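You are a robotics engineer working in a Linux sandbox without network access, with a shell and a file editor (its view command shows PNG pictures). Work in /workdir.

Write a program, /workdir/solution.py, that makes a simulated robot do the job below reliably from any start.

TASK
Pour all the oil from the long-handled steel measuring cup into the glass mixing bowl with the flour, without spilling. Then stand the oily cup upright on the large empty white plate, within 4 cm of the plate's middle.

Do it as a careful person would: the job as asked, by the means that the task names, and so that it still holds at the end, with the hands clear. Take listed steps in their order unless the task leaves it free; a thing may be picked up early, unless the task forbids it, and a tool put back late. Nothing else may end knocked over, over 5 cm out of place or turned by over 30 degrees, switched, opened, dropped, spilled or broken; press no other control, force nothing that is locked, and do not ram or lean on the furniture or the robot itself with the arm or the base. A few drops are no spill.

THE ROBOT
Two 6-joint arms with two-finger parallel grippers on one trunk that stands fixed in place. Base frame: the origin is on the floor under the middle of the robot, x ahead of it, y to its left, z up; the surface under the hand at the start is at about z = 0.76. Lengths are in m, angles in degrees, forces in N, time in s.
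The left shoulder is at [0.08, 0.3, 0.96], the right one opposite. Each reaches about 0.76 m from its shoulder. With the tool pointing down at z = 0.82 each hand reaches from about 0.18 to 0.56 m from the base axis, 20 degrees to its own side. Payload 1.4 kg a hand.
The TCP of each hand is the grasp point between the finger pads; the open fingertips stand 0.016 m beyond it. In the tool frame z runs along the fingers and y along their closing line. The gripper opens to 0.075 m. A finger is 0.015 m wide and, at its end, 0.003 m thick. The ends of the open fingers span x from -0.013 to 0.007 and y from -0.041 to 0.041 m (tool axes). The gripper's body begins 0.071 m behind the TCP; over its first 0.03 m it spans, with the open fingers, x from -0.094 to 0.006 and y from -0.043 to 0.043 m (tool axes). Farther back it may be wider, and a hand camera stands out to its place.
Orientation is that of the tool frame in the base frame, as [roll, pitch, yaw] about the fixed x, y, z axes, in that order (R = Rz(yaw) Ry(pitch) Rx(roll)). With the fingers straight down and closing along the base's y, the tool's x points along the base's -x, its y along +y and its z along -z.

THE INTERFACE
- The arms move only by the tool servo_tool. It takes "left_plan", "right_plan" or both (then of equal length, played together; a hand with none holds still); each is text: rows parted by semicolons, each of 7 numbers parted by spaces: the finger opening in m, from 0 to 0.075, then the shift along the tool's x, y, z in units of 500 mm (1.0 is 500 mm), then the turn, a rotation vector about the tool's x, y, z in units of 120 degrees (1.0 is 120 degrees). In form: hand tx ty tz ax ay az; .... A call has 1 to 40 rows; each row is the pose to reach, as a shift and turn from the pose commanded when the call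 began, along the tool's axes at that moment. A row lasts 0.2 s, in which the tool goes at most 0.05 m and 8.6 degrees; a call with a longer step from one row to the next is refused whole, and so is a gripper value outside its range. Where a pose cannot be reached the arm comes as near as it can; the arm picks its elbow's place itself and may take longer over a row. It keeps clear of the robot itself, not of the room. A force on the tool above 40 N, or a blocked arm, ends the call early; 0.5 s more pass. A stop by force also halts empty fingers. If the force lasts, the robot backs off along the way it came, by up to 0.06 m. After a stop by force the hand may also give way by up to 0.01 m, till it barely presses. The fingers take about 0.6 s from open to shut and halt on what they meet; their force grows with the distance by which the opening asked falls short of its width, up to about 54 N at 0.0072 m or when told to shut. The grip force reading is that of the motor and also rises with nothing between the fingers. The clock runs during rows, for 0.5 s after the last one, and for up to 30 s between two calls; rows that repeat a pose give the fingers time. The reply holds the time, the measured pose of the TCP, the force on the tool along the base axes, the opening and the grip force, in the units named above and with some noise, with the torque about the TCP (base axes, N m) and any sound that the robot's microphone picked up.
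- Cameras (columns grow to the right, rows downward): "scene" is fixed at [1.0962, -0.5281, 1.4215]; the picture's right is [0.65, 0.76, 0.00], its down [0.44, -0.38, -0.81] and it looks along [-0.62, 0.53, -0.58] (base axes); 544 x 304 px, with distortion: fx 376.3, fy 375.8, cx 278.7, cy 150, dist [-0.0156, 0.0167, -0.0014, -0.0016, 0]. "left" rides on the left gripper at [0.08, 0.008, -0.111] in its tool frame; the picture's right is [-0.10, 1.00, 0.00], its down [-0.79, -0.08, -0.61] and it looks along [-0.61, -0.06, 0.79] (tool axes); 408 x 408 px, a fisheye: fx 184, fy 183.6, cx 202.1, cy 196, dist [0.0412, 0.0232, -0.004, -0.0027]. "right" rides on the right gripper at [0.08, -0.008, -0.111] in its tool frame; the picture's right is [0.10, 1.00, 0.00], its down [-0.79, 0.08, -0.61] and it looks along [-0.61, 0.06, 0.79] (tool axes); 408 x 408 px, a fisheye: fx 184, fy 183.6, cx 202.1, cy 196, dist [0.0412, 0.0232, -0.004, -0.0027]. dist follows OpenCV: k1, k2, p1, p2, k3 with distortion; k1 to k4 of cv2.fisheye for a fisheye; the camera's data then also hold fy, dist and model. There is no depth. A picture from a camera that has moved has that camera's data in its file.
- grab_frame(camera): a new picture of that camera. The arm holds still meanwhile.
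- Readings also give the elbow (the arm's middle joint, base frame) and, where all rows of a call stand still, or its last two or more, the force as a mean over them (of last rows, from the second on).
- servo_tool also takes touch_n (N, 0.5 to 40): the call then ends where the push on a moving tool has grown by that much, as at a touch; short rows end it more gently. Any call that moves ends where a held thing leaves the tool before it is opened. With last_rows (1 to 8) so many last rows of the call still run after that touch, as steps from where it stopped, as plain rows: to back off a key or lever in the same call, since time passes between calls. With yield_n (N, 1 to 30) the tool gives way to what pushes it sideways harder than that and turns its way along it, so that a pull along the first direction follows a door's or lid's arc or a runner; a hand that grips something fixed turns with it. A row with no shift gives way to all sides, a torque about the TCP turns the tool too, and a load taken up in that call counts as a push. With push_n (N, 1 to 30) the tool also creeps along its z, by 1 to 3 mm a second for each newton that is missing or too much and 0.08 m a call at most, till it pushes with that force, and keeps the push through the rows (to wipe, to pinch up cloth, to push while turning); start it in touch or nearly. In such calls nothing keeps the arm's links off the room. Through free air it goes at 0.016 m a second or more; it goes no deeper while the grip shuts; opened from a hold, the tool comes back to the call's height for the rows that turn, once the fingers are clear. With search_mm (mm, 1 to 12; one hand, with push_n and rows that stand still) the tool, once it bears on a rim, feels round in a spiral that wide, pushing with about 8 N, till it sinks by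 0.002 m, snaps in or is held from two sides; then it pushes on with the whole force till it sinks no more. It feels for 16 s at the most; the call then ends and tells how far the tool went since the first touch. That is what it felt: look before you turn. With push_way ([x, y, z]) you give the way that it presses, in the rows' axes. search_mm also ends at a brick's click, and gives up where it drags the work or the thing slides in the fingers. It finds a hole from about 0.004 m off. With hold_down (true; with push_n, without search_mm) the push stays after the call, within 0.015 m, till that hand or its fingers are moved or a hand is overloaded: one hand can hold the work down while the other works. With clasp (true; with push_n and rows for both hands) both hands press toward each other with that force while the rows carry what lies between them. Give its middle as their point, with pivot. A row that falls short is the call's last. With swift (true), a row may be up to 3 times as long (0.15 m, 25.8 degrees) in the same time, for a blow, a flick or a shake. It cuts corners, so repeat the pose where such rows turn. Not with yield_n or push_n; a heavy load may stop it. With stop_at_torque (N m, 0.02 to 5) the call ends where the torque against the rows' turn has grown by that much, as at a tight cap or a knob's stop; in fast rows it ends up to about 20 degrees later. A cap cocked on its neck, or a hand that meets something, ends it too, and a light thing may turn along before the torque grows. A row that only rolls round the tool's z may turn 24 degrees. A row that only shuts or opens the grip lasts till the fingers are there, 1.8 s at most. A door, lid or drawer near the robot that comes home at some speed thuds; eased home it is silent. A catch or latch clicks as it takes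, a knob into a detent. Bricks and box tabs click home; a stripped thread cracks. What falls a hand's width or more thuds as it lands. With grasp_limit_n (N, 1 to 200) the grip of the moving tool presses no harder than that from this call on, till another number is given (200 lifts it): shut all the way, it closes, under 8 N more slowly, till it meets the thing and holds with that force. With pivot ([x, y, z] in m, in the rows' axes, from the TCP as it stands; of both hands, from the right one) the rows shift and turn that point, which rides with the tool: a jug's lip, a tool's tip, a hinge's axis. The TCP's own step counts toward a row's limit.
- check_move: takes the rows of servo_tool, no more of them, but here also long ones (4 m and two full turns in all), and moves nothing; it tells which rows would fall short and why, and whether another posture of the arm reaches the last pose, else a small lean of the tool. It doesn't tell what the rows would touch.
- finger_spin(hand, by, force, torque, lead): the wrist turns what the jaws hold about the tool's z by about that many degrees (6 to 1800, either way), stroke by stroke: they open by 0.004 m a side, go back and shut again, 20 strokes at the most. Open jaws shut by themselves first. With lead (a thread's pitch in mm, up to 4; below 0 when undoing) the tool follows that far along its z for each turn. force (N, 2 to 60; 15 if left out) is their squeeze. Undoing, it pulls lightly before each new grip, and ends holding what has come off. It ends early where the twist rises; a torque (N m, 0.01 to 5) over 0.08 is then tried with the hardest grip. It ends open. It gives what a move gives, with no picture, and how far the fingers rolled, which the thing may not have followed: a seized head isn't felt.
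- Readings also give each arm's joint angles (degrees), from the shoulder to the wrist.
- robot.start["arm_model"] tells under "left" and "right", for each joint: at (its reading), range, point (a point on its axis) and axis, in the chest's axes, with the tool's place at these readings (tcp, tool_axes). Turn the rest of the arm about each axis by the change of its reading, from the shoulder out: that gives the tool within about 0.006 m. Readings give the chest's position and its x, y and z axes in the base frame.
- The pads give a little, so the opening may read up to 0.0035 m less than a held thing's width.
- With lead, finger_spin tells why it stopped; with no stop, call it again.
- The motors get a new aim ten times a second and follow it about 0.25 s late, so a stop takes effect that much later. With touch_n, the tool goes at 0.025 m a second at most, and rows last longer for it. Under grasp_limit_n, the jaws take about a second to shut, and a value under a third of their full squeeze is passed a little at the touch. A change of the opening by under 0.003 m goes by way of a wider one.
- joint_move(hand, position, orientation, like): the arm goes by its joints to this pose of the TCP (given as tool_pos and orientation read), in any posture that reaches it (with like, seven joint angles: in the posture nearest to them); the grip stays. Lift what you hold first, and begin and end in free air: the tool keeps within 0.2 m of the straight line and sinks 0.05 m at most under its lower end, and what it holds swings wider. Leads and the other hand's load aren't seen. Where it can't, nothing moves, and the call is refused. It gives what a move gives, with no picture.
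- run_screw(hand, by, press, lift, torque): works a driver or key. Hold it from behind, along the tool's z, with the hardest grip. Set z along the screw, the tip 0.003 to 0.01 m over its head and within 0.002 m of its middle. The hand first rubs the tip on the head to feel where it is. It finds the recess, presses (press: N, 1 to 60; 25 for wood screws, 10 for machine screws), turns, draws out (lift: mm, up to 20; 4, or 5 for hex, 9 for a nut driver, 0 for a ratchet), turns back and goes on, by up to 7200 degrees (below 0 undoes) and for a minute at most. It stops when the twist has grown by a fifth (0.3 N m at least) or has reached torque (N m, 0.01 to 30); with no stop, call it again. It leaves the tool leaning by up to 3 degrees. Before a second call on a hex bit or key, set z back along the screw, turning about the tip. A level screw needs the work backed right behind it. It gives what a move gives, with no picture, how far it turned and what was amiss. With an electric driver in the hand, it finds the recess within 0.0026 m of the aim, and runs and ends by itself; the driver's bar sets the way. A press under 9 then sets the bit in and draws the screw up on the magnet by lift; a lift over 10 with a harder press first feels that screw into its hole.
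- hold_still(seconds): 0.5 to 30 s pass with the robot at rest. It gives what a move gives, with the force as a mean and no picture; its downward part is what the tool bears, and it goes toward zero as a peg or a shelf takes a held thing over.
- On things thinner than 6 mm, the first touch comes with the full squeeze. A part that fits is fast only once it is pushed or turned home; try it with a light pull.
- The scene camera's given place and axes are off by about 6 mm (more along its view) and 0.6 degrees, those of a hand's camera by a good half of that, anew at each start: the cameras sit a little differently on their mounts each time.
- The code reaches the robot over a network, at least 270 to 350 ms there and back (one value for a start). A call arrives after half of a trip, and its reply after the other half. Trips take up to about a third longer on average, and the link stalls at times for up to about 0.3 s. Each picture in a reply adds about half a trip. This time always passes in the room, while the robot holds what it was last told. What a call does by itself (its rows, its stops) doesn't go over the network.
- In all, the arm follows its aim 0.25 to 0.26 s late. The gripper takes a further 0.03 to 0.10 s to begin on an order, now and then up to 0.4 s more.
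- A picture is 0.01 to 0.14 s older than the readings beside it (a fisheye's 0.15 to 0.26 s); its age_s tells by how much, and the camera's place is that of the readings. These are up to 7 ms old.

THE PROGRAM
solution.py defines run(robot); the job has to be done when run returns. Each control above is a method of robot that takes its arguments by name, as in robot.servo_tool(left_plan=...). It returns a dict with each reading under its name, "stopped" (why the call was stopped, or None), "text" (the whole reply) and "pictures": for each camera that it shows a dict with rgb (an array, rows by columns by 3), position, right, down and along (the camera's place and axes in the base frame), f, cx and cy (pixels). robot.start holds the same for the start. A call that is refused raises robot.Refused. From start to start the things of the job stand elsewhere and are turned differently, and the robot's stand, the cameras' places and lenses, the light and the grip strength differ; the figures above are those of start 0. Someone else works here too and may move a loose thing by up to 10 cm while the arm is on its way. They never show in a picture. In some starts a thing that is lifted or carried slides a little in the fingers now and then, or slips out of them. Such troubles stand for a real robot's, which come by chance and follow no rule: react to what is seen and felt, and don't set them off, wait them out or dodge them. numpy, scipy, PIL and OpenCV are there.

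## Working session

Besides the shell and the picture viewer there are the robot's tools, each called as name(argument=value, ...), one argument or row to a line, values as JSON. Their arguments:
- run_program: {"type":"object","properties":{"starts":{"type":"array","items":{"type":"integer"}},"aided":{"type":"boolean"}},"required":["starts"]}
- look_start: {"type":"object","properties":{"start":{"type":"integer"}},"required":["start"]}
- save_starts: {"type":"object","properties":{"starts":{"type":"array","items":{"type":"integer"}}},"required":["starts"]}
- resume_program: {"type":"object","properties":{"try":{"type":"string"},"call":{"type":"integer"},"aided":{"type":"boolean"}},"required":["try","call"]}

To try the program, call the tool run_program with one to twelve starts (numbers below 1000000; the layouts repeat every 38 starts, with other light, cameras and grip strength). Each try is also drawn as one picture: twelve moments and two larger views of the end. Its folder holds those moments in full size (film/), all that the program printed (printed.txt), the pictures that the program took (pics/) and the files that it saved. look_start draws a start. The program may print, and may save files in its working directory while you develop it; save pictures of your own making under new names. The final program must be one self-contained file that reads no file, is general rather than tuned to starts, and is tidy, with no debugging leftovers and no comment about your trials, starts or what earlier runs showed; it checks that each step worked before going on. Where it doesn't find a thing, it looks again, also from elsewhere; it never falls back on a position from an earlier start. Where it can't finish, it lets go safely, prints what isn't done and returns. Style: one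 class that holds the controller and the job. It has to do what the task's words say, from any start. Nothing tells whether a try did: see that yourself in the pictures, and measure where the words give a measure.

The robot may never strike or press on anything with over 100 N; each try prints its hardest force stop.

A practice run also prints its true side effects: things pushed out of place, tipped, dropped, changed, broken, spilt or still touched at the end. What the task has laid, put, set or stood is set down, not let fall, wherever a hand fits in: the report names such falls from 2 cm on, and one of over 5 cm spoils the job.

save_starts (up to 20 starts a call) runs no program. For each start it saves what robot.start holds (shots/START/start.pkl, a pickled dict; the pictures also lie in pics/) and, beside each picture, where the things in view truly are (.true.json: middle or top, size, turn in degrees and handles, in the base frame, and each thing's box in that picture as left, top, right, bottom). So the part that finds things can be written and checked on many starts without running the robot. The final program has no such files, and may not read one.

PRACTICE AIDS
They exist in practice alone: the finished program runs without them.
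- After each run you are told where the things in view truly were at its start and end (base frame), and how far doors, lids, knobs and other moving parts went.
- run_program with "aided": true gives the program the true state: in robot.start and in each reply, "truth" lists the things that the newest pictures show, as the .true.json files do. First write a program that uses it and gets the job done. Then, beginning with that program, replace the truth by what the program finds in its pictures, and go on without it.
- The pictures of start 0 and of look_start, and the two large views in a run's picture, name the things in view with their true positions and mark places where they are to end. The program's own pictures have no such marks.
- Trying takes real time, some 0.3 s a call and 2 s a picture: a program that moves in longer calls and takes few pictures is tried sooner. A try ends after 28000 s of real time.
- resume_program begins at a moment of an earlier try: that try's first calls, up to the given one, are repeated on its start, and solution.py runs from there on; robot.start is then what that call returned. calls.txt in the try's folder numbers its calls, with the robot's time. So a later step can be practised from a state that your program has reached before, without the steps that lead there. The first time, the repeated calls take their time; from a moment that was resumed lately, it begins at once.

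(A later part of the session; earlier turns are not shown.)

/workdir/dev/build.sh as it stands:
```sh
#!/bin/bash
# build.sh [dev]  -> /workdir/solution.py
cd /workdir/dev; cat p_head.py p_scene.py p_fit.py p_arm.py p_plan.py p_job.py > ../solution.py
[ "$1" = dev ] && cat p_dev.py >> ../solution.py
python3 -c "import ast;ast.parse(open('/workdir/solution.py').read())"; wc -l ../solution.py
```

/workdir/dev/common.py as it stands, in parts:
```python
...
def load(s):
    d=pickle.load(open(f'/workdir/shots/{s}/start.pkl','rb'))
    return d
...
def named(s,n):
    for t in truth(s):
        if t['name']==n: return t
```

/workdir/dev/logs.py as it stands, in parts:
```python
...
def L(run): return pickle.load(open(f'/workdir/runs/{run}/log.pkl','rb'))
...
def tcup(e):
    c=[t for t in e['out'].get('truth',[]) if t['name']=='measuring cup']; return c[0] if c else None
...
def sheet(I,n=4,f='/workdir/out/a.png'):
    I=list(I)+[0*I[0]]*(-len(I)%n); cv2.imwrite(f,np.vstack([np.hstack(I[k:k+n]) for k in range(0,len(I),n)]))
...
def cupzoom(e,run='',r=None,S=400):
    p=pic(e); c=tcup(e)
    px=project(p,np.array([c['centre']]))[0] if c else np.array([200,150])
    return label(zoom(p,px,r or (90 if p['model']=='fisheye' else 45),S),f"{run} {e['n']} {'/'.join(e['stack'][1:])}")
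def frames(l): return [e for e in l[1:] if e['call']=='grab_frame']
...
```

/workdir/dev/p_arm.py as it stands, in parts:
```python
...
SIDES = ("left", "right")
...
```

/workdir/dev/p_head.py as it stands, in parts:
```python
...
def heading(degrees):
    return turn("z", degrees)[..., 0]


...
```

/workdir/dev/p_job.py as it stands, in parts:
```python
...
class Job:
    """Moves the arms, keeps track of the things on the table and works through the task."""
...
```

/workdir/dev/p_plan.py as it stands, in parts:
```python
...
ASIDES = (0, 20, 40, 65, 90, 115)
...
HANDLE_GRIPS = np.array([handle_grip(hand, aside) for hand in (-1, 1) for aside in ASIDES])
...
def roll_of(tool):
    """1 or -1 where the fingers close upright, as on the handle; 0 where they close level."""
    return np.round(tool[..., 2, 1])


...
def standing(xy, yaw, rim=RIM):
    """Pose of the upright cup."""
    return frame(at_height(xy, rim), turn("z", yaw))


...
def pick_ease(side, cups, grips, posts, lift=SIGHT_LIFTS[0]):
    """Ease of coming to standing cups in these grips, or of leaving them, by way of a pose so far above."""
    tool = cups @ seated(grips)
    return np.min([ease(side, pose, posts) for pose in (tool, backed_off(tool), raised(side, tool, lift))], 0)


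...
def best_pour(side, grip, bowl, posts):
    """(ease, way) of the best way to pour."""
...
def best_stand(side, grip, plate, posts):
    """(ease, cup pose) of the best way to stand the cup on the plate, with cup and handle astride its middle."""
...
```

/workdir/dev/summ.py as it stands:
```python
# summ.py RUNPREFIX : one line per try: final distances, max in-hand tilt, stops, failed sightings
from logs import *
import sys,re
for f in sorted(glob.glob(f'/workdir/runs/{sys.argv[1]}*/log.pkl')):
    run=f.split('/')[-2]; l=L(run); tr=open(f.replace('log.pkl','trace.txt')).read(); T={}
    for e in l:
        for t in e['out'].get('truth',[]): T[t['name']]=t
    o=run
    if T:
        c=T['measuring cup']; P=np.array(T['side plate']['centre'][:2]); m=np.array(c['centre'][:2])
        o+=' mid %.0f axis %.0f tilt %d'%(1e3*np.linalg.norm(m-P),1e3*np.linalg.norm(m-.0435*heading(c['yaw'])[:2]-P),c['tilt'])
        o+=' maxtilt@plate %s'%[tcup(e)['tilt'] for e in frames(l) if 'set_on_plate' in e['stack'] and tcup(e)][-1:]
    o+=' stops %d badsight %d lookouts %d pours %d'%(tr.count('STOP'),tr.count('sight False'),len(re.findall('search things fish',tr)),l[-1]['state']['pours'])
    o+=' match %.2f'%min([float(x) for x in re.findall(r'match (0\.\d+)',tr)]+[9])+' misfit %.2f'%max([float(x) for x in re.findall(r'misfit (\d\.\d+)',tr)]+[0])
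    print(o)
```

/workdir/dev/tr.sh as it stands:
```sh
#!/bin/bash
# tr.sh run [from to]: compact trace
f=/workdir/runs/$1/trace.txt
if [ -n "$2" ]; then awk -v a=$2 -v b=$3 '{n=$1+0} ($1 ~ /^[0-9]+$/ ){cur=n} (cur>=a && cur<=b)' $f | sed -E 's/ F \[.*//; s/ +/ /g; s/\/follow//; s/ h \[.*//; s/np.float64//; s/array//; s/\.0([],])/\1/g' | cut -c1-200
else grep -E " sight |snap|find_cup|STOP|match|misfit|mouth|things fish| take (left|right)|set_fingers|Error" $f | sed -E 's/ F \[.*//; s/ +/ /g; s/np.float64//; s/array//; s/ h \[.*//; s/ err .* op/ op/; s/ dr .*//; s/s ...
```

```bash
cd /workdir/dev && cat > t_tab.py <<'E'
import time,sys,types
exec(''.join(open(f).read() for f in ('p_head.py','p_scene.py','p_fit.py','p_arm.py','p_plan.py','p_job.py')))
from common import *
np.set_printoptions(precision=2,suppress=True,linewidth=200)
for s in [int(a) for a in sys.argv[1:]]:
    c=named(s,'measuring cup'); C=np.array(c['centre'])-.0435*heading(c['yaw'])
    g=lambda n:np.array(named(s,n)['centre'][:2]) if named(s,n) else np.array([.86,-.045])
    j=Job(types.SimpleNamespace(start=load(s))); j.cup=standing(C,c['yaw']); j.things=dict(bowl=g('glass mixing bowl'),plate=g('side plate'),dish=g('plate'),bottle=g('oil bottle'))
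    posts=j.posts(); print(s,'R',ASIDES,'L',ASIDES)
    for side in SIDES:
        print(side,'pick ',pick_ease(side,j.cup,HANDLE_GRIPS,posts))
        print(side,'pour ',np.array([best_pour(side,g,j.things['bowl'],posts)[0] for g in HANDLE_GRIPS]))
        print(side,'stand',np.array([best_stand(side,g,j.things['plate'],posts)[0] for g in HANDLE_GRIPS]))
E
python3 t_tab.py 1 37; cd ..; dev/tr.sh 020_start34 0 45 | grep -v match | cut -c1-170
```

```text
1 R (0, 20, 40, 65, 90, 115) L (0, 20, 40, 65, 90, 115)
left pick  [-1.46 -4.87 -2.85 -4.51 -6.04 -6.16 -1.28 -1.65 -1.54 -0.63 -2.25 -3.74]
left pour  [0.8  0.86 0.8  0.86 0.8  0.78 0.8  0.86 0.8  0.86 0.8  0.78]
left stand [1.   0.9  1.   0.93 1.   1.   0.64 0.77 0.86 0.83 1.   1.  ]
right pick  [-1.21 -1.74 -1.73 -0.9  -2.52 -3.52 -1.53 -5.18 -2.72 -4.37 -6.06 -6.17]
right pour  [ 0.8   0.86  0.8   0.86  0.68 -0.71  0.8   0.86  0.8   0.86  0.68 -0.71]
right stand [-1.01 -0.4   0.16  0.82  0.84  1.    0.75  0.81  0.81  0.95  1.    1.  ]
37 R (0, 20, 40, 65, 90, 115) L (0, 20, 40, 65, 90, 115)
left pick  [ -5.04  -4.65  -6.94  -9.1  -10.56 -11.23  -3.16  -0.74  -0.74  -0.74  -0.51  -0.27]
left pour  [ 0.8   0.84  0.75  0.63  0.05 -0.78  0.8   0.71  0.62  0.04 -0.69 -0.86]
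left stand [1.   1.   0.96 1.   1.   1.   1.   1.   0.96 1.   1.   1.  ]
right pick  [-1.48 -1.48 -2.76 -4.53 -5.2  -7.16 -1.78 -0.74 -0.74 -1.33 -4.57 -5.2 ]
right pour  [0.4  0.38 0.38 0.62 0.77 0.46 0.38 0.37 0.37 0.6  0.76 0.45]
right stand [ 0.87  1.    0.79  0.64  0.15 -0.69  0.87  1.    0.79  0.64  0.15 -0.69]
 1 t2 follow l 5 pos [395.4 298.9 932.9] err [-2.1 -1. -2. ] [ 0.1 0.4 -0.2] op 39.8/0 dr [ 0. -0.4 0.1]
 2 t4 follow l 9 pos [ 449.4 301.3 1081.8] err [0.6 1.5 1.8] [-0.2 -0.6 0.3] op 39.8/0 dr [ 0.3 -0.6 0.4]
 3 t6 follow r 5 pos [ 306.2 -301.1 934.6] err [0.6 0.4 0.3] [ 0. 0.2 -0. ] op 40.3/0 dr [-0.2 0.3 -0.2]
 4 t9 follow r 9 pos [ 356.1 -301.5 1081.5] err [-1. -0. 1.5] [ 0. -0.2 0.2] op 40.3/0 dr [-0. 0.3 -0.3]
 5 t12 search/park/travel l 8 pos [ 330.7 422.2 1081.9] err [0.7 2.2 1.9] [ 0. -0.1 -0.2] op 39.8/0 dr [-0. -0. 0.2]
 6 t14 search/park/travel r 6 pos [ 330.1 -420.4 1076.8] err [ 0.1 -0.4 -3.2] [0.2 0.3 0. ] op 40.3/0 dr [-0.1 -0. -0.1]
 7 t14 search survey {'plate': [751, 217], 'bowl': [633, -265], 'dish': [509, -109], 'bottle': [460, -275]} missing set() TRUE [666. -16. 786.] yaw -33.0 tilt 0
 7 t14 search find_cup (([627.4, -2.4, 812. ]), (-34.5))
 7 t14 check_oil mouth (([0., 0., 0.]), 'oil 0.56')
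 7 t14 take take left rim az -78 tilt 56
 8 t34 take/travel l 24 pos [534.8 21. 962.8] err [-3.3 -0.6 -0.2] [0.4 0.8 0.2] op 39.8/0 dr [ 0.1 0.1 -0.4]
 9 t34 take survey {'plate': [751, 217], 'bowl': [633, -265], 'dish': [509, -109], 'bottle': [459, -275]} missing set() TRUE [666. -16. 786.] yaw -33.0 tilt 0
 9 t34 take find_cup (([627.4, -2.4, 812. ]), (-34.5))
 10 t37 take/sight_cup/go l 3 pos [539.3 21.9 963. ] err [1.2 0.3 0. ] [0.3 0. 0.2] op 39.8/0 dr [-0.1 0.5 -0.7]
 misfit 0.28
 12 t41 take/sight_cup/go l 5 pos [557.2 17.5 926.5] err [-0.5 -0.2 -1.5] [ 0. -0.2 -0.3] op 39.8/0 dr [-0.1 0.2 -0.5]
 misfit 0.36
 14 t44 take/sight_cup/go l 5 pos [574. 10. 893.] err [-1.1 -0.1 -0. ] [ 0.1 -0.2 -0. ] op 39.8/0 dr [ 0.2 -0.4 -0.2]
 misfit 0.47
 15 t44 take sight True cup [627.1 9.8 812. ] -34.6 offsets [-0.6 0.8 0. -1.1 -0.6 1. ] shift [-0.3 12.2 0. ] TRUE [666. -16. 786.] yaw -33.0 tilt 0
 16 t48 take/go l 9 pos [590.9 2.2 833.5] err [-0.2 -0.6 0.5] [-0.2 -0.1 0. ] op 39.8/0 dr [ 0.3 -0.6 0.2]
 17 t51 take/go l 7 pos [593.3 0.7 803.6] err [ 0.3 -0.9 0.6] [-0.1 0. 0. ] op 39.8/0 dr [ 0.3 -0.5 0.2]
 18 t54 take/set_fingers l 12 pos [595.4 1.5 803. ] err [ 2.3 -0.1 -0. ] [-0.3 -0.6 -0.2] op 6.2/60 dr [ 0.1 -0.3 0.5]
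 19 t57 take/go l 10 pos [579.6 7.6 828.8] err [ -9. 3.4 -19.2] [1.4 3.4 0.2] op 6.1/60 low 833.9 dr [-1. -0.3 -0.8]
 20 t59 take/go/settle l 4 pos [589. 5.6 848.8] err [0.4 1.5 0.8] [ 0.2 -0.1 0.3] op 6.1/60 low 857.8 dr [-0.8 -0.5 -0.8]
 22 t59 snap believed [659. -10.5 831.9] -34 tilt 0 TRUE [664. 4. 829.] yaw -20.0 tilt 1
 23 t59 survey {'plate': [751, 229], 'bowl': [633, -253], 'dish': [509, -97], 'bottle': [459, -263]} missing {'dish'} TRUE [664. 4. 829.] yaw -20.0 tilt 1
 STOP 24 stopped in row 19 (left hand): the held thing left the tool; the commanded pose is now the measured one
 25 t73 recover/let_go/set_fingers l 12 pos [606.4 44.1 860.2] err [ 1.3 -0.8 2.6] [-0. -0.2 -0.2] op 40.2/0 dr [ 0. 0.3 -0.2]
 26 t75 recover/let_go/settle l 3 pos [606.7 44.1 860.2] err [ 1.6 -0.8 2.6] [ 0. -0.3 -0. ] op 40.2/0 dr [-0. 0.7 -0.4]
 27 t76 recover/let_go/settle l 3 pos [606.8 44.8 859.6] err [ 1.7 -0.1 1.9] [-0. -0.3 -0. ] op 40.2/0 dr [-0. 0.9 -0.4]
 28 t79 recover/let_go/withdraw/go l 10 pos [586.9 54.9 941.3] err [-1.5 1.5 -8.3] [0.1 0.5 0.1] op 40.2/0 dr [-0.2 0.2 0.2]
 29 t85 search/park/travel l 23 pos [ 330. 420.6 1079.3] err [ 0. 0.6 -0.7] [-0.3 -0.1 0.1] op 40.2/0 dr [-0.3 0.1 0.3]
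 30 t85 search survey {'plate': [751, 229], 'bowl': [633, -253], 'dish': [509, -97], 'bottle': [459, -263]} missing set() TRUE [670. 74. 786.] yaw 2.0 tilt 0
 30 t85 search find_cup (([623.8, 74.4, 812. ]), (3.0000000000000004))
 30 t85 check_oil mouth (([0., 0., 0.]), 'oil 0.55')
 30 t85 take take left rim az -82 tilt 50
 31 t105 take/travel l 24 pos [529. 93.5 966.2] err [-1.7 -0.5 3.2] [ 0.6 -0.2 -0. ] op 40.2/0 dr [ 0. 0.2 -0.1]
 32 t105 take survey {'plate': [751, 229], 'bowl': [633, -253], 'dish': [509, -97], 'bottle': [459, -262]} missing set() TRUE [670. 74. 786.] yaw 2.0 tilt 0
 32 t105 take find_cup (([623.8, 74.4, 812. ]), (3.0000000000000004))
 33 t108 take/sight_cup/go l 3 pos [531.6 93.6 961.9] err [ 1. -0.4 -1.1] [ 0.1 0.3 -0.3] op 40.2/0 dr [-0.5 1. -0.7]
 misfit 0.38
 35 t112 take/sight_cup/go l 6 pos [557.9 89.9 930.3] err [ 1.4 -0.2 2.3] [-0.1 -0.6 -0. ] op 40.2/0 dr [-0.4 1.1 -0.5]
 misfit 0.38
 37 t116 take/sight_cup/go l 5 pos [573.8 84.4 895. ] err [-0.5 -0.6 2. ] [-0. -0.2 0.2] op 40.2/0 dr [ 0.1 0.5 -0. ]
 misfit 0.33
 38 t116 take sight True cup [627.8 83.4 812. ] 1.5 offsets [-0.3 0.4 0.2 -0.6 0.9 1. ] shift [ 3.7 21.2 0. ] TRUE [670. 74. 786.] yaw 2.0 tilt 0
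 39 t120 take/go l 10 pos [591.2 78.2 833.4] err [ 0.2 -1. 0.4] [ 0. 0.2 -0.1] op 40.2/0 dr [-0.2 1.2 -0.6]
 40 t122 take/go l 7 pos [593.4 78.5 805. ] err [0.3 0.2 2. ] [ 0. 0.2 -0.2] op 40.2/0 dr [-0.5 2.1 -1.6]
 41 t126 take/set_fingers l 12 pos [596.8 76.3 807.1] err [ 3.7 -2. 4.1] [-0.4 -1. -0.1] op 6.0/60 dr [-0.5 2.4 -1.2]
 42 t128 take/go l 9 pos [582.7 83.5 833.7] err [ -5.8 3.2 -14.3] [1. 2.2 0.2] op 6.0/60 low 840.1 dr [-1.3 2.3 -1.8]
 43 t130 take/go/settle l 3 pos [586.3 81.4 839.4] err [-2.1 1.2 -8.6] [0.5 1. 0.1] op 6.0/61 low 847.2 dr [-1.9 2.3 -1.9]
 44 t131 take/go/settle l 3 pos [589.1 79.7 847.9] err [ 0.7 -0.6 -0.1] [ 0.1 -0.3 0. ] op 6.0/60 low 856.9 dr [-1.8 2.1 -1.6]
```

```bash
cd /workdir/dev && python3 - <<'E'
from logs import *
I=[]
for run,ns in (('020_start34',(21,22,45,46)),('020_start33',None),('020_start35',None),('020_start23',None)):
    l=L(run); fr=[e for e in frames(l) if 'snap' in e['stack'] and e['state']['grip'] is not None and not roll_of(e['state']['grip'])]
    fr=[e for e in fr if e['n'] in ns] if ns else fr[:2]
    for e in fr:
        if tcup(e): I.append(cupzoom(e,run,S=330))
sheet(I,4)
E
cd ..; for s in 34 33 35 23; do grep -h "snap believed" runs/020_start$s/trace.txt | head -4 | sed -E 's/ +/ /g; s/ h \[.*//'; done
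```

```text
 22 t59 snap believed [659. -10.5 831.9] -34 tilt 0 TRUE [664. 4. 829.] yaw -20.0 tilt 1
 46 t131 snap believed [667.3 85.9 831.3] 1 tilt 0 TRUE [662. 99. 824.] yaw 20.0 tilt 4
 51 t147 set_aside/set_down snap believed [589.3 142.4 835.3] 99 tilt 1 TRUE [579. 138. 829.] yaw 118.0 tilt 6
 64 t166 set_aside/set_down snap believed [594.5 142.6 791.2] 100 tilt 1 TRUE [584. 138. 785.] yaw 118.0 tilt 4
 25 t54 snap believed [675.3 -63.2 831.9] 32 tilt 0 TRUE [656. -62. 829.] yaw 38.0 tilt 7
 30 t69 set_aside/set_down snap believed [519.6 30.1 834.6] 129 tilt 1 TRUE [505. 28. 832.] yaw 136.0 tilt 10
 40 t82 set_aside/set_down snap believed [524.2 35. 790. ] 130 tilt 1 TRUE [510. 33. 789.] yaw 135.0 tilt 9
 60 t134 snap believed [523.5 31.7 825.8] 133 tilt 1 TRUE [501. 24. 827.] yaw 131.0 tilt 2
 24 t55 snap believed [686.1 63.2 823.7] 37 tilt 1 TRUE [680. 57. 819.] yaw 34.0 tilt 5
 29 t70 set_aside/set_down snap believed [475.1 136.7 834. ] 120 tilt 1 TRUE [474. 134. 832.] yaw 116.0 tilt 5
 39 t84 set_aside/set_down snap believed [480.8 136.2 786.4] 120 tilt 1 TRUE [480. 133. 786.] yaw 116.0 tilt 4
 61 t135 snap believed [488.5 128.1 841.5] 116 tilt 9 TRUE [480. 130. 841.] yaw 115.0 tilt 10
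 24 t54 snap believed [709.2 91.7 824.4] 43 tilt 1 TRUE [705. 93. 817.] yaw 54.0 tilt 3
 28 t61 set_aside/set_down snap believed [672.1 10.9 830.6] 50 tilt 1 TRUE [670. 16. 822.] yaw 61.0 tilt 3
 38 t73 set_aside/set_down snap believed [681.8 6.3 792.3] 50 tilt 1 TRUE [680. 10. 786.] yaw 61.0 tilt 3
 59 t125 snap believed [672.5 17.8 827. ] 60 tilt 0 TRUE [667. 18. 818.] yaw 62.0 tilt 2
```

View /workdir/out/a.png

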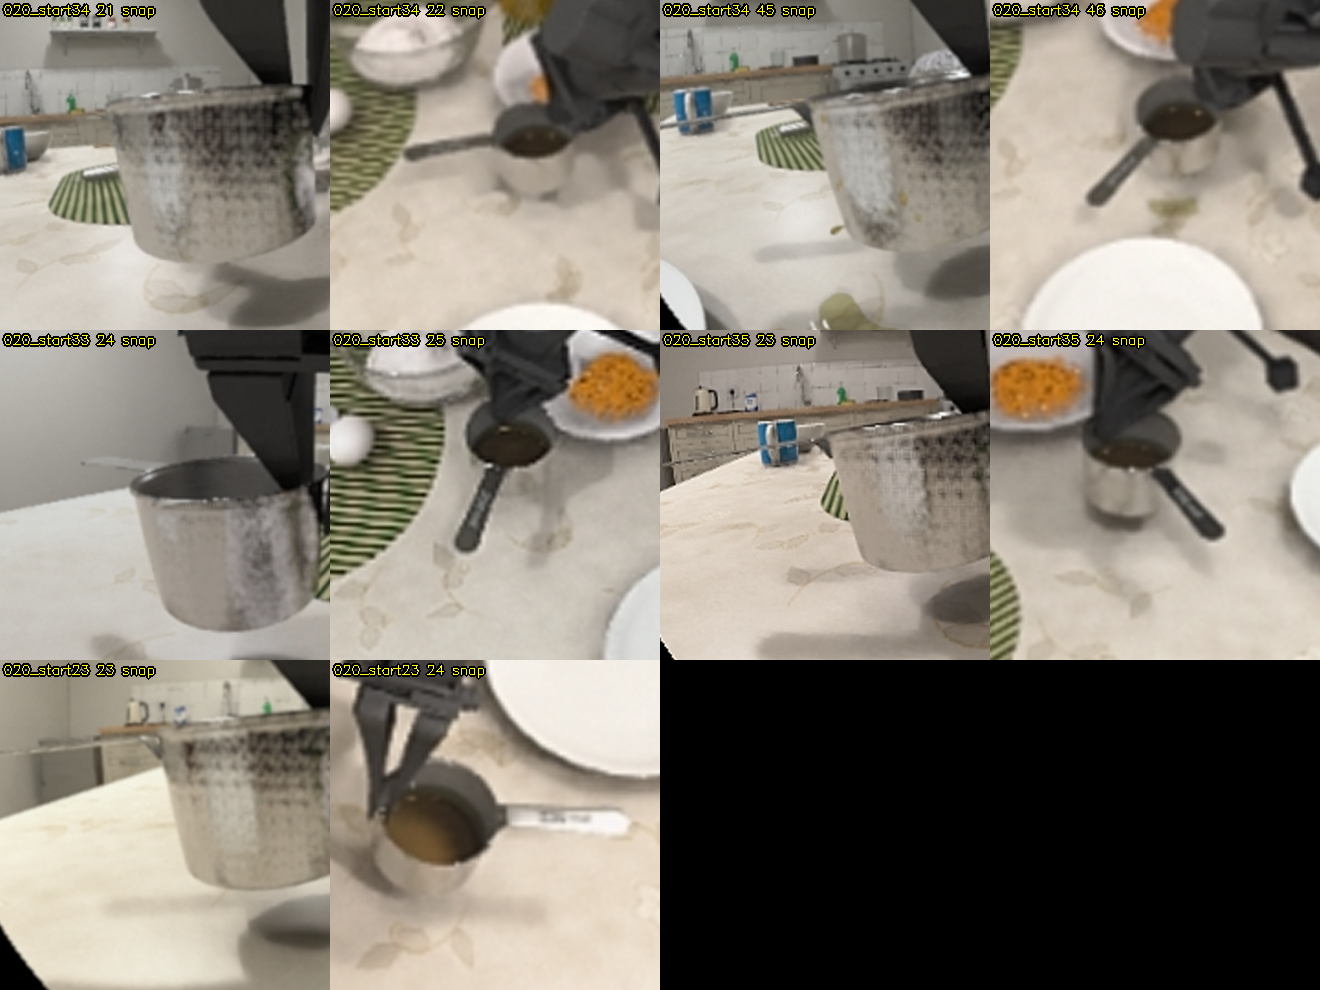

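```bash
cd /workdir; dev/build.sh dev
```

```text
1244 ../solution.py
```

run_program(
  starts=[115,66,70,56,113,76,48],
  aided=true,
)

```text
start 115: the program ran to its end; ended at 233 s after 104 calls; force stops 0; side effects: none; picture: runs/022_start115/film.png
truly, at the start (base frame, m): measuring cup middle [0.469, -0.012, 0.786], turned 179.0 degrees; glass mixing bowl middle [0.733, 0.075, 0.805], turned -90.0 degrees; side plate middle [0.4, -0.208, 0.77], turned -106.0 degrees; whisk middle [0.594, 0.262, 0.779], turned -11.0 degrees; mug middle [0.32, 0.482, 0.804], turned -90.0 degrees; striped place mat middle [0.595, 0.263, 0.761], turned -90.0 degrees; measuring spoon middle [0.596, 0.197, 0.771], turned 131.0 degrees; egg middle [0.605, 0.121, 0.783], turned -86.0 degrees; baking powder packet middle [0.668, 0.428, 0.771], turned -89.0 degrees; plate middle [0.709, -0.117, 0.776], turned -90.0 degrees; tub lid middle [0.737, 0.488, 0.816], turned -90.0 degrees; margarine tub middle [0.737, 0.488, 0.788], turned -90.0 degrees; cereal bowl middle [0.32, 0.7, 0.794], turned -90.0 degrees
truly, at the end (base frame, m): measuring cup middle [0.384, -0.203, 0.792], turned 117.0 degrees; glass mixing bowl middle [0.732, 0.075, 0.805], turned -90.0 degrees; side plate middle [0.4, -0.208, 0.77], turned -106.0 degrees; whisk middle [0.594, 0.262, 0.779], turned -11.0 degrees; striped place mat middle [0.595, 0.263, 0.761], turned -90.0 degrees
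take left rim az -13 tilt 42; take left L20 az -8 tilt 90; The cup stands on the plate; its oil is in the bowl.

start 66: the program ran to its end; ended at 174 s after 74 calls; force stops 0; side effects: none; picture: runs/022_start66/film.png
truly, at the start (base frame, m): measuring cup middle [0.714, 0.037, 0.786], turned 46.0 degrees; glass mixing bowl middle [0.631, -0.183, 0.805], turned 135.0 degrees; side plate middle [0.695, 0.351, 0.77], turned -24.0 degrees; oil bottle middle [0.466, -0.187, 0.868], turned 135.0 degrees; bottle cap middle [0.466, -0.187, 0.97], turned 135.0 degrees; striped place mat middle [0.33, -0.134, 0.761], turned -137.0 degrees; striped place mat middle [0.591, -0.421, 0.761], turned 135.0 degrees; plate middle [0.512, -0.029, 0.776], turned 135.0 degrees; striped place mat middle [0.374, -0.607, 0.761], turned 135.0 degrees; food cover middle [0.634, -0.542, 0.84], turned 128.0 degrees; fried meat patty middle [0.716, -0.49, 0.773], turned -120.0 degrees; saucer middle [0.717, -0.489, 0.775], turned 135.0 degrees; egg middle [0.754, -0.124, 0.783], turned 139.0 degrees; measuring spoon middle [0.814, -0.172, 0.771], turned -4.0 degrees
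truly, at the end (base frame, m): measuring cup middle [0.7, 0.372, 0.792], turned 77.0 degrees; glass mixing bowl middle [0.631, -0.182, 0.805], turned 135.0 degrees; side plate middle [0.695, 0.351, 0.77], turned -24.0 degrees; bottle cap middle [0.466, -0.187, 0.97], turned 135.0 degrees; oil bottle middle [0.466, -0.187, 0.868], turned 135.0 degrees; striped place mat middle [0.374, -0.607, 0.761], turned 135.0 degrees; food cover middle [0.634, -0.542, 0.84], turned 128.0 degrees; striped place mat middle [0.591, -0.421, 0.761], turned 135.0 degrees; striped place mat middle [0.33, -0.134, 0.761], turned -137.0 degrees
take left R115 az -18 tilt 90; The cup stands on the plate; its oil is in the bowl.

start 70: the program ran to its end; ended at 176 s after 80 calls; force stops 0; side effects: none; picture: runs/022_start70/film.png
truly, at the start (base frame, m): measuring cup middle [0.679, 0.018, 0.786], turned 37.0 degrees; glass mixing bowl middle [0.596, -0.218, 0.805], turned 135.0 degrees; side plate middle [0.689, 0.327, 0.77], turned -175.0 degrees; oil bottle middle [0.431, -0.222, 0.868], turned 135.0 degrees; bottle cap middle [0.431, -0.222, 0.97], turned 135.0 degrees; striped place mat middle [0.556, -0.456, 0.761], turned 135.0 degrees; plate middle [0.476, -0.065, 0.776], turned 135.0 degrees; striped place mat middle [0.294, -0.17, 0.761], turned -137.0 degrees; egg middle [0.719, -0.16, 0.783], turned 139.0 degrees; food cover middle [0.599, -0.577, 0.84], turned 128.0 degrees; measuring spoon middle [0.778, -0.207, 0.771], turned -4.0 degrees; fried meat patty middle [0.681, -0.525, 0.773], turned -120.0 degrees; saucer middle [0.681, -0.524, 0.775], turned 135.0 degrees; striped place mat middle [0.826, -0.254, 0.761], turned 135.0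 degrees; whisk middle [0.826, -0.252, 0.779], turned -146.0 degrees; striped place mat middle [0.338, -0.643, 0.761], turned 135.0 degrees
truly, at the end (base frame, m): measuring cup middle [0.691, 0.349, 0.792], turned 76.0 degrees; glass mixing bowl middle [0.596, -0.217, 0.805], turned 135.0 degrees; side plate middle [0.689, 0.327, 0.77], turned -175.0 degrees; bottle cap middle [0.431, -0.222, 0.97], turned 135.0 degrees; oil bottle middle [0.431, -0.222, 0.868], turned 135.0 degrees; striped place mat middle [0.338, -0.643, 0.761], turned 135.0 degrees; striped place mat middle [0.556, -0.457, 0.761], turned 135.0 degrees; food cover middle [0.599, -0.577, 0.84], turned 128.0 degrees; striped place mat middle [0.294, -0.17, 0.761], turned -137.0 degrees
take left R115 az -27 tilt 90; The cup stands on the plate; its oil is in the bowl.

start 56: the program ran to its end; ended at 760 s after 341 calls; force stops 0; side effects: none; picture: runs/022_start56/film.png
truly, at the start (base frame, m): measuring cup middle [0.767, 0.139, 0.786], turned 44.0 degrees; glass mixing bowl middle [0.631, -0.183, 0.805], turned 135.0 degrees; side plate middle [0.614, 0.27, 0.77], turned -35.0 degrees; oil bottle middle [0.466, -0.187, 0.868], turned 135.0 degrees; bottle cap middle [0.466, -0.187, 0.97], turned 135.0 degrees; striped place mat middle [0.33, -0.134, 0.761], turned -137.0 degrees; striped place mat middle [0.591, -0.421, 0.761], turned 135.0 degrees; plate middle [0.512, -0.029, 0.776], turned 135.0 degrees; striped place mat middle [0.374, -0.607, 0.761], turned 135.0 degrees; food cover middle [0.634, -0.542, 0.84], turned 128.0 degrees; saucer middle [0.717, -0.489, 0.775], turned 135.0 degrees; egg middle [0.754, -0.124, 0.783], turned 139.0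 degrees; measuring spoon middle [0.814, -0.172, 0.771], turned -4.0 degrees
truly, at the end (base frame, m): measuring cup middle [0.626, 0.286, 0.792], turned 57.0 degrees; glass mixing bowl middle [0.631, -0.182, 0.805], turned 135.0 degrees; side plate middle [0.614, 0.27, 0.77], turned -35.0 degrees; bottle cap middle [0.466, -0.187, 0.97], turned 135.0 degrees; oil bottle middle [0.466, -0.187, 0.868], turned 135.0 degrees; striped place mat middle [0.374, -0.607, 0.761], turned 135.0 degrees; striped place mat middle [0.591, -0.421, 0.761], turned 135.0 degrees; food cover middle [0.634, -0.542, 0.84], turned 128.0 degrees; striped place mat middle [0.33, -0.134, 0.761], turned -137.0 degrees
take left rim az -27 tilt 62; take left rim az -26 tilt 56; take left rim az -26 tilt 56; take left rim az -39 tilt 56; take left rim az -42 tilt 56; take left rim az -56 tilt 56; take left rim az -56 tilt 56; take left rim az -66 tilt 58; take left R115 az -5 tilt 90; The cup stands on the plate; its oil is in the bowl.

start 113: the program ran to its end; ended at 231 s after 105 calls; force stops 0; side effects: none; picture: runs/022_start113/film.png
truly, at the start (base frame, m): measuring cup middle [0.655, -0.045, 0.786], turned -145.0 degrees; glass mixing bowl middle [0.596, -0.289, 0.805], turned 135.0 degrees; side plate middle [0.647, 0.224, 0.77], turned -118.0 degrees; oil bottle middle [0.431, -0.293, 0.868], turned 135.0 degrees; bottle cap middle [0.431, -0.293, 0.97], turned 135.0 degrees; plate middle [0.476, -0.135, 0.776], turned 135.0 degrees; striped place mat middle [0.294, -0.24, 0.761], turned -137.0 degrees; egg middle [0.719, -0.23, 0.783], turned 139.0 degrees; striped place mat middle [0.556, -0.527, 0.761], turned 135.0 degrees; measuring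 spoon middle [0.778, -0.278, 0.771], turned -4.0 degrees; striped place mat middle [0.826, -0.325, 0.761], turned 135.0 degrees; saucer middle [0.681, -0.595, 0.775], turned 135.0 degrees; food cover middle [0.599, -0.648, 0.84], turned 128.0 degrees; whisk middle [0.826, -0.323, 0.779], turned -146.0 degrees
truly, at the end (base frame, m): measuring cup middle [0.631, 0.237, 0.792], turned 153.0 degrees; glass mixing bowl middle [0.596, -0.288, 0.805], turned 135.0 degrees; side plate middle [0.647, 0.224, 0.77], turned -118.0 degrees; bottle cap middle [0.431, -0.293, 0.97], turned 135.0 degrees; oil bottle middle [0.431, -0.293, 0.868], turned 135.0 degrees; striped place mat middle [0.294, -0.24, 0.761], turned -137.0 degrees; striped place mat middle [0.556, -0.527, 0.761], turned 135.0 degrees; striped place mat middle [0.338, -0.713, 0.761], turned 135.0 degrees; food cover middle [0.599, -0.648, 0.84], turned 128.0 degrees; plate middle [0.476, -0.135, 0.776], turned 135.0 degrees
take left rim az -7 tilt 58; take left R0 az -11 tilt 90; The cup stands on the plate; its oil is in the bowl.

start 76: the program ran to its end; ended at 338 s after 147 calls; force stops 0; side effects: none; picture: runs/022_start76/film.png
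truly, at the start (base frame, m): measuring cup middle [0.753, 0.035, 0.786], turned 16.0 degrees; glass mixing bowl middle [0.631, -0.253, 0.805], turned 135.0 degrees; side plate middle [0.634, 0.204, 0.77], turned -142.0 degrees; striped place mat middle [0.33, -0.205, 0.761], turned -137.0 degrees; oil bottle middle [0.466, -0.257, 0.868], turned 135.0 degrees; bottle cap middle [0.466, -0.257, 0.97], turned 135.0 degrees; plate middle [0.512, -0.1, 0.776], turned 135.0 degrees; striped place mat middle [0.591, -0.492, 0.761], turned 135.0 degrees; striped place mat middle [0.374, -0.678, 0.761], turned 135.0 degrees
truly, at the end (base frame, m): measuring cup middle [0.622, 0.2, 0.792], turned -175.0 degrees; glass mixing bowl middle [0.631, -0.253, 0.805], turned 135.0 degrees; side plate middle [0.634, 0.204, 0.77], turned -142.0 degrees; bottle cap middle [0.466, -0.257, 0.97], turned 135.0 degrees; oil bottle middle [0.466, -0.257, 0.868], turned 135.0 degrees; striped place mat middle [0.33, -0.205, 0.761], turned -137.0 degrees; striped place mat middle [0.374, -0.678, 0.761], turned 135.0 degrees; striped place mat middle [0.591, -0.492, 0.761], turned 135.0 degrees; food cover middle [0.634, -0.613, 0.84], turned 128.0 degrees
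take left rim az -43 tilt 56; take right R115 az 25 tilt 90; take right R40 az -5 tilt 90; The cup stands on the plate; its oil is in the bowl.

start 48: the program ran to its end; ended at 243 s after 111 calls; force stops 0; side effects: none; picture: runs/022_start48/film.png
truly, at the start (base frame, m): measuring cup middle [0.55, 0.054, 0.786], turned 138.0 degrees; glass mixing bowl middle [0.596, -0.289, 0.805], turned 135.0 degrees; side plate middle [0.684, 0.21, 0.77], turned 159.0 degrees; oil bottle middle [0.431, -0.293, 0.868], turned 135.0 degrees; bottle cap middle [0.431, -0.293, 0.97], turned 135.0 degrees; plate middle [0.476, -0.135, 0.776], turned 135.0 degrees; striped place mat middle [0.294, -0.24, 0.761], turned -137.0 degrees; egg middle [0.719, -0.23, 0.783], turned 139.0 degrees; striped place mat middle [0.556, -0.527, 0.761], turned 135.0 degrees; measuring spoon middle [0.778, -0.278, 0.771], turned -4.0 degrees; striped place mat middle [0.826, -0.325, 0.761], turned 135.0 degrees; fried meat patty middle [0.681, -0.596, 0.773], turned -120.0 degrees; saucer middle [0.681, -0.595, 0.775], turned 135.0 degrees; food cover middle [0.599, -0.648, 0.84], turned 128.0 degrees; whisk middle [0.826, -0.323, 0.779], turned -146.0 degrees
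truly, at the end (base frame, m): measuring cup middle [0.664, 0.211, 0.792], turned -178.0 degrees; glass mixing bowl middle [0.596, -0.288, 0.805], turned 135.0 degrees; side plate middle [0.684, 0.21, 0.77], turned 159.0 degrees; bottle cap middle [0.431, -0.293, 0.97], turned 135.0 degrees; oil bottle middle [0.431, -0.293, 0.868], turned 135.0 degrees; striped place mat middle [0.294, -0.24, 0.761], turned -137.0 degrees; striped place mat middle [0.556, -0.527, 0.761], turned 135.0 degrees; striped place mat middle [0.338, -0.713, 0.761], turned 135.0 degrees; food cover middle [0.599, -0.648, 0.84], turned 128.0 degrees
take right R40 az -2 tilt 90; take left L0 az -14 tilt 90; The cup stands on the plate; its oil is in the bowl.
```

```bash
cd /workdir; python3 dev/summ.py 022; grep -hE "snap believed| take (left|right)|sight (True|False)|find_cup" runs/022_start56/trace.txt | sed -E 's/ +/ /g; s/ h \[.*//; s/np.float64//; s/array//; s/offsets.*shift/shift/' | grep -v "take find_cup" | cut -c1-150; echo;  grep -hE "snap believed| take (left|right)|mouth" runs/022_start48/trace.txt runs/022_start76/trace.txt | sed -E 's/ +/ /g; s/ h \[.*//; s/np.float64//; s/array//' | cut -c1-150
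```

```text
022_start113 mid 21 axis 24 tilt 0 maxtilt@plate [14] stops 0 badsight 0 lookouts 0 pours 1 match 0.72 misfit 0.62
022_start115 mid 17 axis 34 tilt 0 maxtilt@plate [16] stops 0 badsight 0 lookouts 0 pours 1 match 0.75 misfit 1.19
022_start48 mid 20 axis 24 tilt 0 maxtilt@plate [15] stops 0 badsight 0 lookouts 0 pours 1 match 0.74 misfit 0.33
022_start56 mid 20 axis 24 tilt 0 maxtilt@plate [15] stops 0 badsight 0 lookouts 0 pours 1 match 0.61 misfit 0.70
022_start66 mid 22 axis 22 tilt 0 maxtilt@plate [13] stops 0 badsight 0 lookouts 0 pours 1 match 0.67 misfit 0.95
022_start70 mid 22 axis 22 tilt 0 maxtilt@plate [15] stops 0 badsight 0 lookouts 0 pours 1 match 0.67 misfit 0.50
022_start76 mid 13 axis 31 tilt 0 maxtilt@plate [14] stops 0 badsight 0 lookouts 0 pours 1 match 0.68 misfit 0.72
 7 t15 search find_cup (([735.1, 92.7, 812. ]), (43.5))
 7 t15 take take left rim az -27 tilt 62
 15 t37 take sight True cup [728.5 107.8 812. ] 42.1 shift [-6.6 15.2 0. ] TRUE [767. 139. 786.] yaw 44.0 tilt 0
 25 t62 snap believed [756.4 138.3 831.8] 42 tilt 0 TRUE [766. 139. 823.] yaw 41.0 tilt 6
 29 t71 set_aside/set_down snap believed [736.8 142.3 838.5] 70 tilt 1 TRUE [747. 144. 830.] yaw 68.0 tilt 7
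 38 t84 set_aside/set_down snap believed [742.4 140.7 795.1] 70 tilt 1 TRUE [753. 142. 788.] yaw 68.0 tilt 6
 42 t98 search find_cup (([731.5, 102.1, 812. ]), (72.0))
 42 t98 take take left rim az -26 tilt 56
 50 t119 take sight True cup [731.7 109.1 812. ] 69.1 shift [-6.4 22.2 0. ] TRUE [755. 142. 786.] yaw 68.0 tilt 0
 59 t141 search find_cup (([731.8, 109. , 812. ]), (69.0))
 59 t141 take take left rim az -26 tilt 56
 67 t162 take sight True cup [732.1 110.7 812. ] 67.7 shift [-6. 23.9 0. ] TRUE [755. 142. 786.] yaw 68.0 tilt 0
 77 t186 snap believed [744.1 153. 832.5] 68 tilt 0 TRUE [762. 139. 822.] yaw 60.0 tilt 7
 81 t192 set_aside/set_down snap believed [708.9 115.9 830.2] 70 tilt 1 TRUE [728. 104. 820.] yaw 62.0 tilt 7
 92 t207 set_aside/set_down snap believed [716.9 115.9 795.1] 70 tilt 1 TRUE [737. 103. 787.] yaw 62.0 tilt 8
 96 t221 search find_cup (([709.2, 74.4, 812. ]), (58.5))
 96 t221 take take left rim az -39 tilt 56
104 t242 take sight True cup [710.8 69.7 812. ] 59.0 shift [-4.5 19.2 0. ] TRUE [737. 103. 786.] yaw 61.0 tilt 0
114 t261 snap believed [726.2 108.9 826.9] 59 tilt 1 TRUE [733. 103. 819.] yaw 59.0 tilt 6
118 t268 set_aside/set_down snap believed [710.6 92.5 834. ] 70 tilt 0 TRUE [718. 86. 827.] yaw 70.0 tilt 6
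129 t283 set_aside/set_down snap believed [717.1 89.6 790.6] 70 tilt 1 TRUE [725. 83. 786.] yaw 69.0 tilt 6
133 t297 search find_cup (([705.5, 45.2, 812. ]), (70.5))
133 t297 take take left rim az -42 tilt 56
141 t318 take sight True cup [708.2 46.5 812. ] 68.8 shift [-1.7 20.6 0. ] TRUE [726. 81. 786.] yaw 69.0 tilt 0
150 t337 snap believed [716.7 89.8 825.7] 69 tilt 1 TRUE [728. 76. 816.] yaw 59.0 tilt 5
154 t343 set_aside/set_down snap believed [690.2 40.7 825.9] 60 tilt 1 TRUE [701. 29. 816.] yaw 51.0 tilt 5
165 t358 set_aside/set_down snap believed [699.3 34.8 792.6] 60 tilt 1 TRUE [712. 23. 785.] yaw 50.0 tilt 4
169 t372 search find_cup (([681.4, -4.6, 812. ]), (51.0))
169 t372 take take left rim az -56 tilt 56
177 t394 take sight True cup [683.8 -10.2 812. ] 50.3 shift [ 0.7 14.9 0. ] TRUE [711. 22. 786.] yaw 50.0 tilt 0
186 t413 snap believed [710.2 26.6 836.5] 51 tilt 1 TRUE [712. 15. 830.] yaw 44.0 tilt 7
190 t420 set_aside/set_down snap believed [688.5 40.8 830. ] 60 tilt 1 TRUE [696. 32. 827.] yaw 54.0 tilt 6
200 t433 set_aside/set_down snap believed [699.1 37.7 788.5] 60 tilt 1 TRUE [706. 26. 786.] yaw 54.0 tilt 7
204 t448 search find_cup (([682.3, -8.1, 812. ]), (49.5))
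204 t448 take take left rim az -56 tilt 56
212 t471 take sight True cup [680.9 -12.3 812. ] 50.7 shift [-0.7 10.6 0. ] TRUE [708. 24. 786.] yaw 52.0 tilt 0
221 t489 snap believed [703.5 22.9 831.8] 51 tilt 0 TRUE [708. 18. 829.] yaw 46.0 tilt 8
225 t496 set_aside/set_down snap believed [689.7 40.3 830.1] 60 tilt 1 TRUE [697. 35. 829.] yaw 56.0 tilt 8
235 t510 set_aside/set_down snap believed [697.6 35.6 787.3] 60 tilt 1 TRUE [706. 31. 787.] yaw 55.0 tilt 8
239 t524 search find_cup (([680.6, -7.7, 812. ]), (54.0))
239 t524 take take left rim az -66 tilt 58
247 t548 take sight True cup [675.8 -9. 812. ] 54.4 shift [-5.5 9.4 0. ] TRUE [708. 29. 786.] yaw 52.0 tilt 0
254 t563 snap believed [693.5 28.4 824.6] 54 tilt 1 TRUE [704. 24. 815.] yaw 46.0 tilt 9
258 t570 set_aside/set_down snap believed [684.5 43.6 829.7] 70 tilt 0 TRUE [698. 40. 821.] yaw 62.0 tilt 9
268 t584 set_aside/set_down snap believed [692.2 41.5 794.4] 70 tilt 1 TRUE [706. 36. 787.] yaw 61.0 tilt 10
272 t598 search find_cup (([680.6, -5.2, 812. ]), (59.99999999999999))
272 t598 take take left R115 az -5 tilt 90
280 t619 take sight True cup [678.5 4.7 812. ] 58.7 shift [-7.6 19.3 0. ] TRUE [708. 36. 786.] yaw 60.0 tilt 0
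291 t644 snap believed [695.2 43. 827.6] 59 tilt 0 TRUE [700. 39. 824.] yaw 62.0 tilt 1
295 t653 pour snap believed [ 650.1 -105.5 935.9] 45 tilt 1 TRUE [ 653. -107. 933.] yaw 49.0 tilt 1
300 t665 pour snap believed [ 653.1 -106.7 915.6] 45 tilt 0 TRUE [ 655. -110. 913.] yaw 49.0 tilt 2
314 t708 snap believed [ 651.1 -105.2 925.3] 45 tilt 1 TRUE [ 655. -108. 922.] yaw 50.0 tilt 1
319 t718 set_on_plate snap believed [610.3 287.5 856.9] 52 tilt 1 TRUE [615. 282. 858.] yaw 57.0 tilt 2
323 t723 set_on_plate/set_down snap believed [611.1 288.4 836.7] 52 tilt 0 TRUE [617. 288. 838.] yaw 57.0 tilt 1
335 t742 set_on_plate/set_down snap believed [625. 285.9 787.7] 52 tilt 14 TRUE [631. 288. 794.] yaw 58.0 tilt 15
341 t760 search find_cup (([594.6, 249.9, 818. ]), (58.5))

 7 t15 check_oil mouth (([0., 0., 0.]), 'oil 0.41')
 7 t15 take take right R40 az -2 tilt 90
 24 t55 snap believed [553.2 56.1 825. ] 136 tilt 1 TRUE [544. 47. 827.] yaw 135.0 tilt 1
 28 t63 pour snap believed [ 611.4 -218.7 921.1] 101 tilt 1 TRUE [ 599. -220. 924.] yaw 100.0 tilt 0
 32 t67 pour snap believed [ 618.8 -215.4 909.9] 102 tilt 1 TRUE [ 606. -217. 913.] yaw 101.0 tilt 2
 45 t107 snap believed [ 616.5 -218.8 924.8] 101 tilt 1 TRUE [ 605. -223. 928.] yaw 100.0 tilt 1
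 49 t116 set_on_plate snap believed [662.7 204.4 851.4] -161 tilt 1 TRUE [658. 185. 854.] yaw -162.0 tilt 0
 50 t116 set_on_plate/check_oil mouth (([ 0.9, -14.9, 0. ]), 'oil 0.00')
 50 t116 set_on_plate/check_grip mouth (([ 0.9, -14.9, 0. ]), 'oil 0.00')
 53 t124 set_on_plate/set_aside/set_down snap believed [652.3 56.1 826. ] 170 tilt 0 TRUE [648. 55. 829.] yaw 169.0 tilt 0
 65 t142 set_on_plate/set_aside/set_down snap believed [663.8 63.3 798.8] 169 tilt 15 TRUE [661. 62. 801.] yaw 168.0 tilt 14
 71 t161 check_oil mouth (([0., 0., 0.]), 'oil 0.00')
 71 t161 take take left L0 az -14 tilt 90
 86 t199 snap believed [644. 72.7 822.6] 166 tilt 1 TRUE [651. 65. 826.] yaw 166.0 tilt 2
 90 t204 set_on_plate snap believed [647.1 220.9 847.1] -177 tilt 1 TRUE [657. 211. 851.] yaw -177.0 tilt 1
 91 t204 set_on_plate/check_oil mouth (([ 2.5, -0.8, 0. ]), 'oil 0.00')
 91 t204 set_on_plate/check_grip mouth (([ 2.5, -0.8, 0. ]), 'oil 0.00')
 94 t208 set_on_plate/set_down snap believed [651.6 220.3 837.6] -177 tilt 0 TRUE [659. 210. 842.] yaw -177.0 tilt 1
106 t226 set_on_plate/set_down snap believed [666.9 219. 805.6] -177 tilt 14 TRUE [673. 211. 810.] yaw -177.0 tilt 15
111 t242 check_oil mouth (([0., 0., 0.]), 'oil 0.00')
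 7 t14 check_oil mouth (([0., 0., 0.]), 'oil 0.52')
 7 t14 take take left rim az -43 tilt 56
 22 t49 snap believed [744.6 49.2 832.3] 15 tilt 0 TRUE [737. 58. 824.] yaw 36.0 tilt 4
 26 t59 set_aside/set_down snap believed [559.7 92.8 827.9] 69 tilt 1 TRUE [549. 91. 821.] yaw 90.0 tilt 4
 36 t72 set_aside/set_down snap believed [567.4 91.5 791.5] 70 tilt 1 TRUE [557. 88. 786.] yaw 91.0 tilt 4
 40 t84 check_oil mouth (([0., 0., 0.]), 'oil 0.39')
 40 t84 take take right R115 az 25 tilt 90
 58 t135 snap believed [551.9 93.6 824.3] 90 tilt 1 TRUE [555. 80. 828.] yaw 92.0 tilt 1
 62 t145 pour snap believed [ 678.7 -211.4 933.7] 40 tilt 1 TRUE [ 670. -219. 943.] yaw 43.0 tilt 2
 67 t156 pour snap believed [ 681.9 -210.9 914.3] 40 tilt 0 TRUE [ 674. -219. 924.] yaw 43.0 tilt 2
 80 t197 snap believed [ 680.6 -211.7 926.6] 40 tilt 0 TRUE [ 672. -223. 936.] yaw 43.0 tilt 1
 84 t207 set_on_plate/set_aside/set_down snap believed [518.6 80.5 829.2] 130 tilt 1 TRUE [528. 69. 833.] yaw 133.0 tilt 1
 96 t225 set_on_plate/set_aside/set_down snap believed [525.7 90.1 781.7] 131 tilt 14 TRUE [535. 79. 788.] yaw 134.0 tilt 15
103 t246 check_oil mouth (([0., 0., 0.]), 'oil 0.00')
103 t246 take take right R40 az -5 tilt 90
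118 t284 snap believed [530.6 74.9 827.8] 135 tilt 0 TRUE [528. 69. 831.] yaw 132.0 tilt 1
122 t291 set_on_plate snap believed [605.1 205. 849.9] -178 tilt 1 TRUE [602. 198. 852.] yaw 179.0 tilt 1
123 t291 set_on_plate/check_oil mouth (([-7.2, 3.3, 0. ]), 'oil 0.00')
123 t291 set_on_plate/check_grip mouth (([-7.2, 3.3, 0. ]), 'oil 0.00')
126 t296 set_on_plate/set_down snap believed [611.7 202.8 839.6] -169 tilt 0 TRUE [618. 193. 842.] yaw -172.0 tilt 1
141 t318 set_on_plate/set_down snap believed [618. 213.3 803.1] -169 tilt 15 TRUE [627. 202. 806.] yaw -172.0 tilt 14
147 t338 check_oil mouth (([0., 0., 0.]), 'oil 0.00')
```

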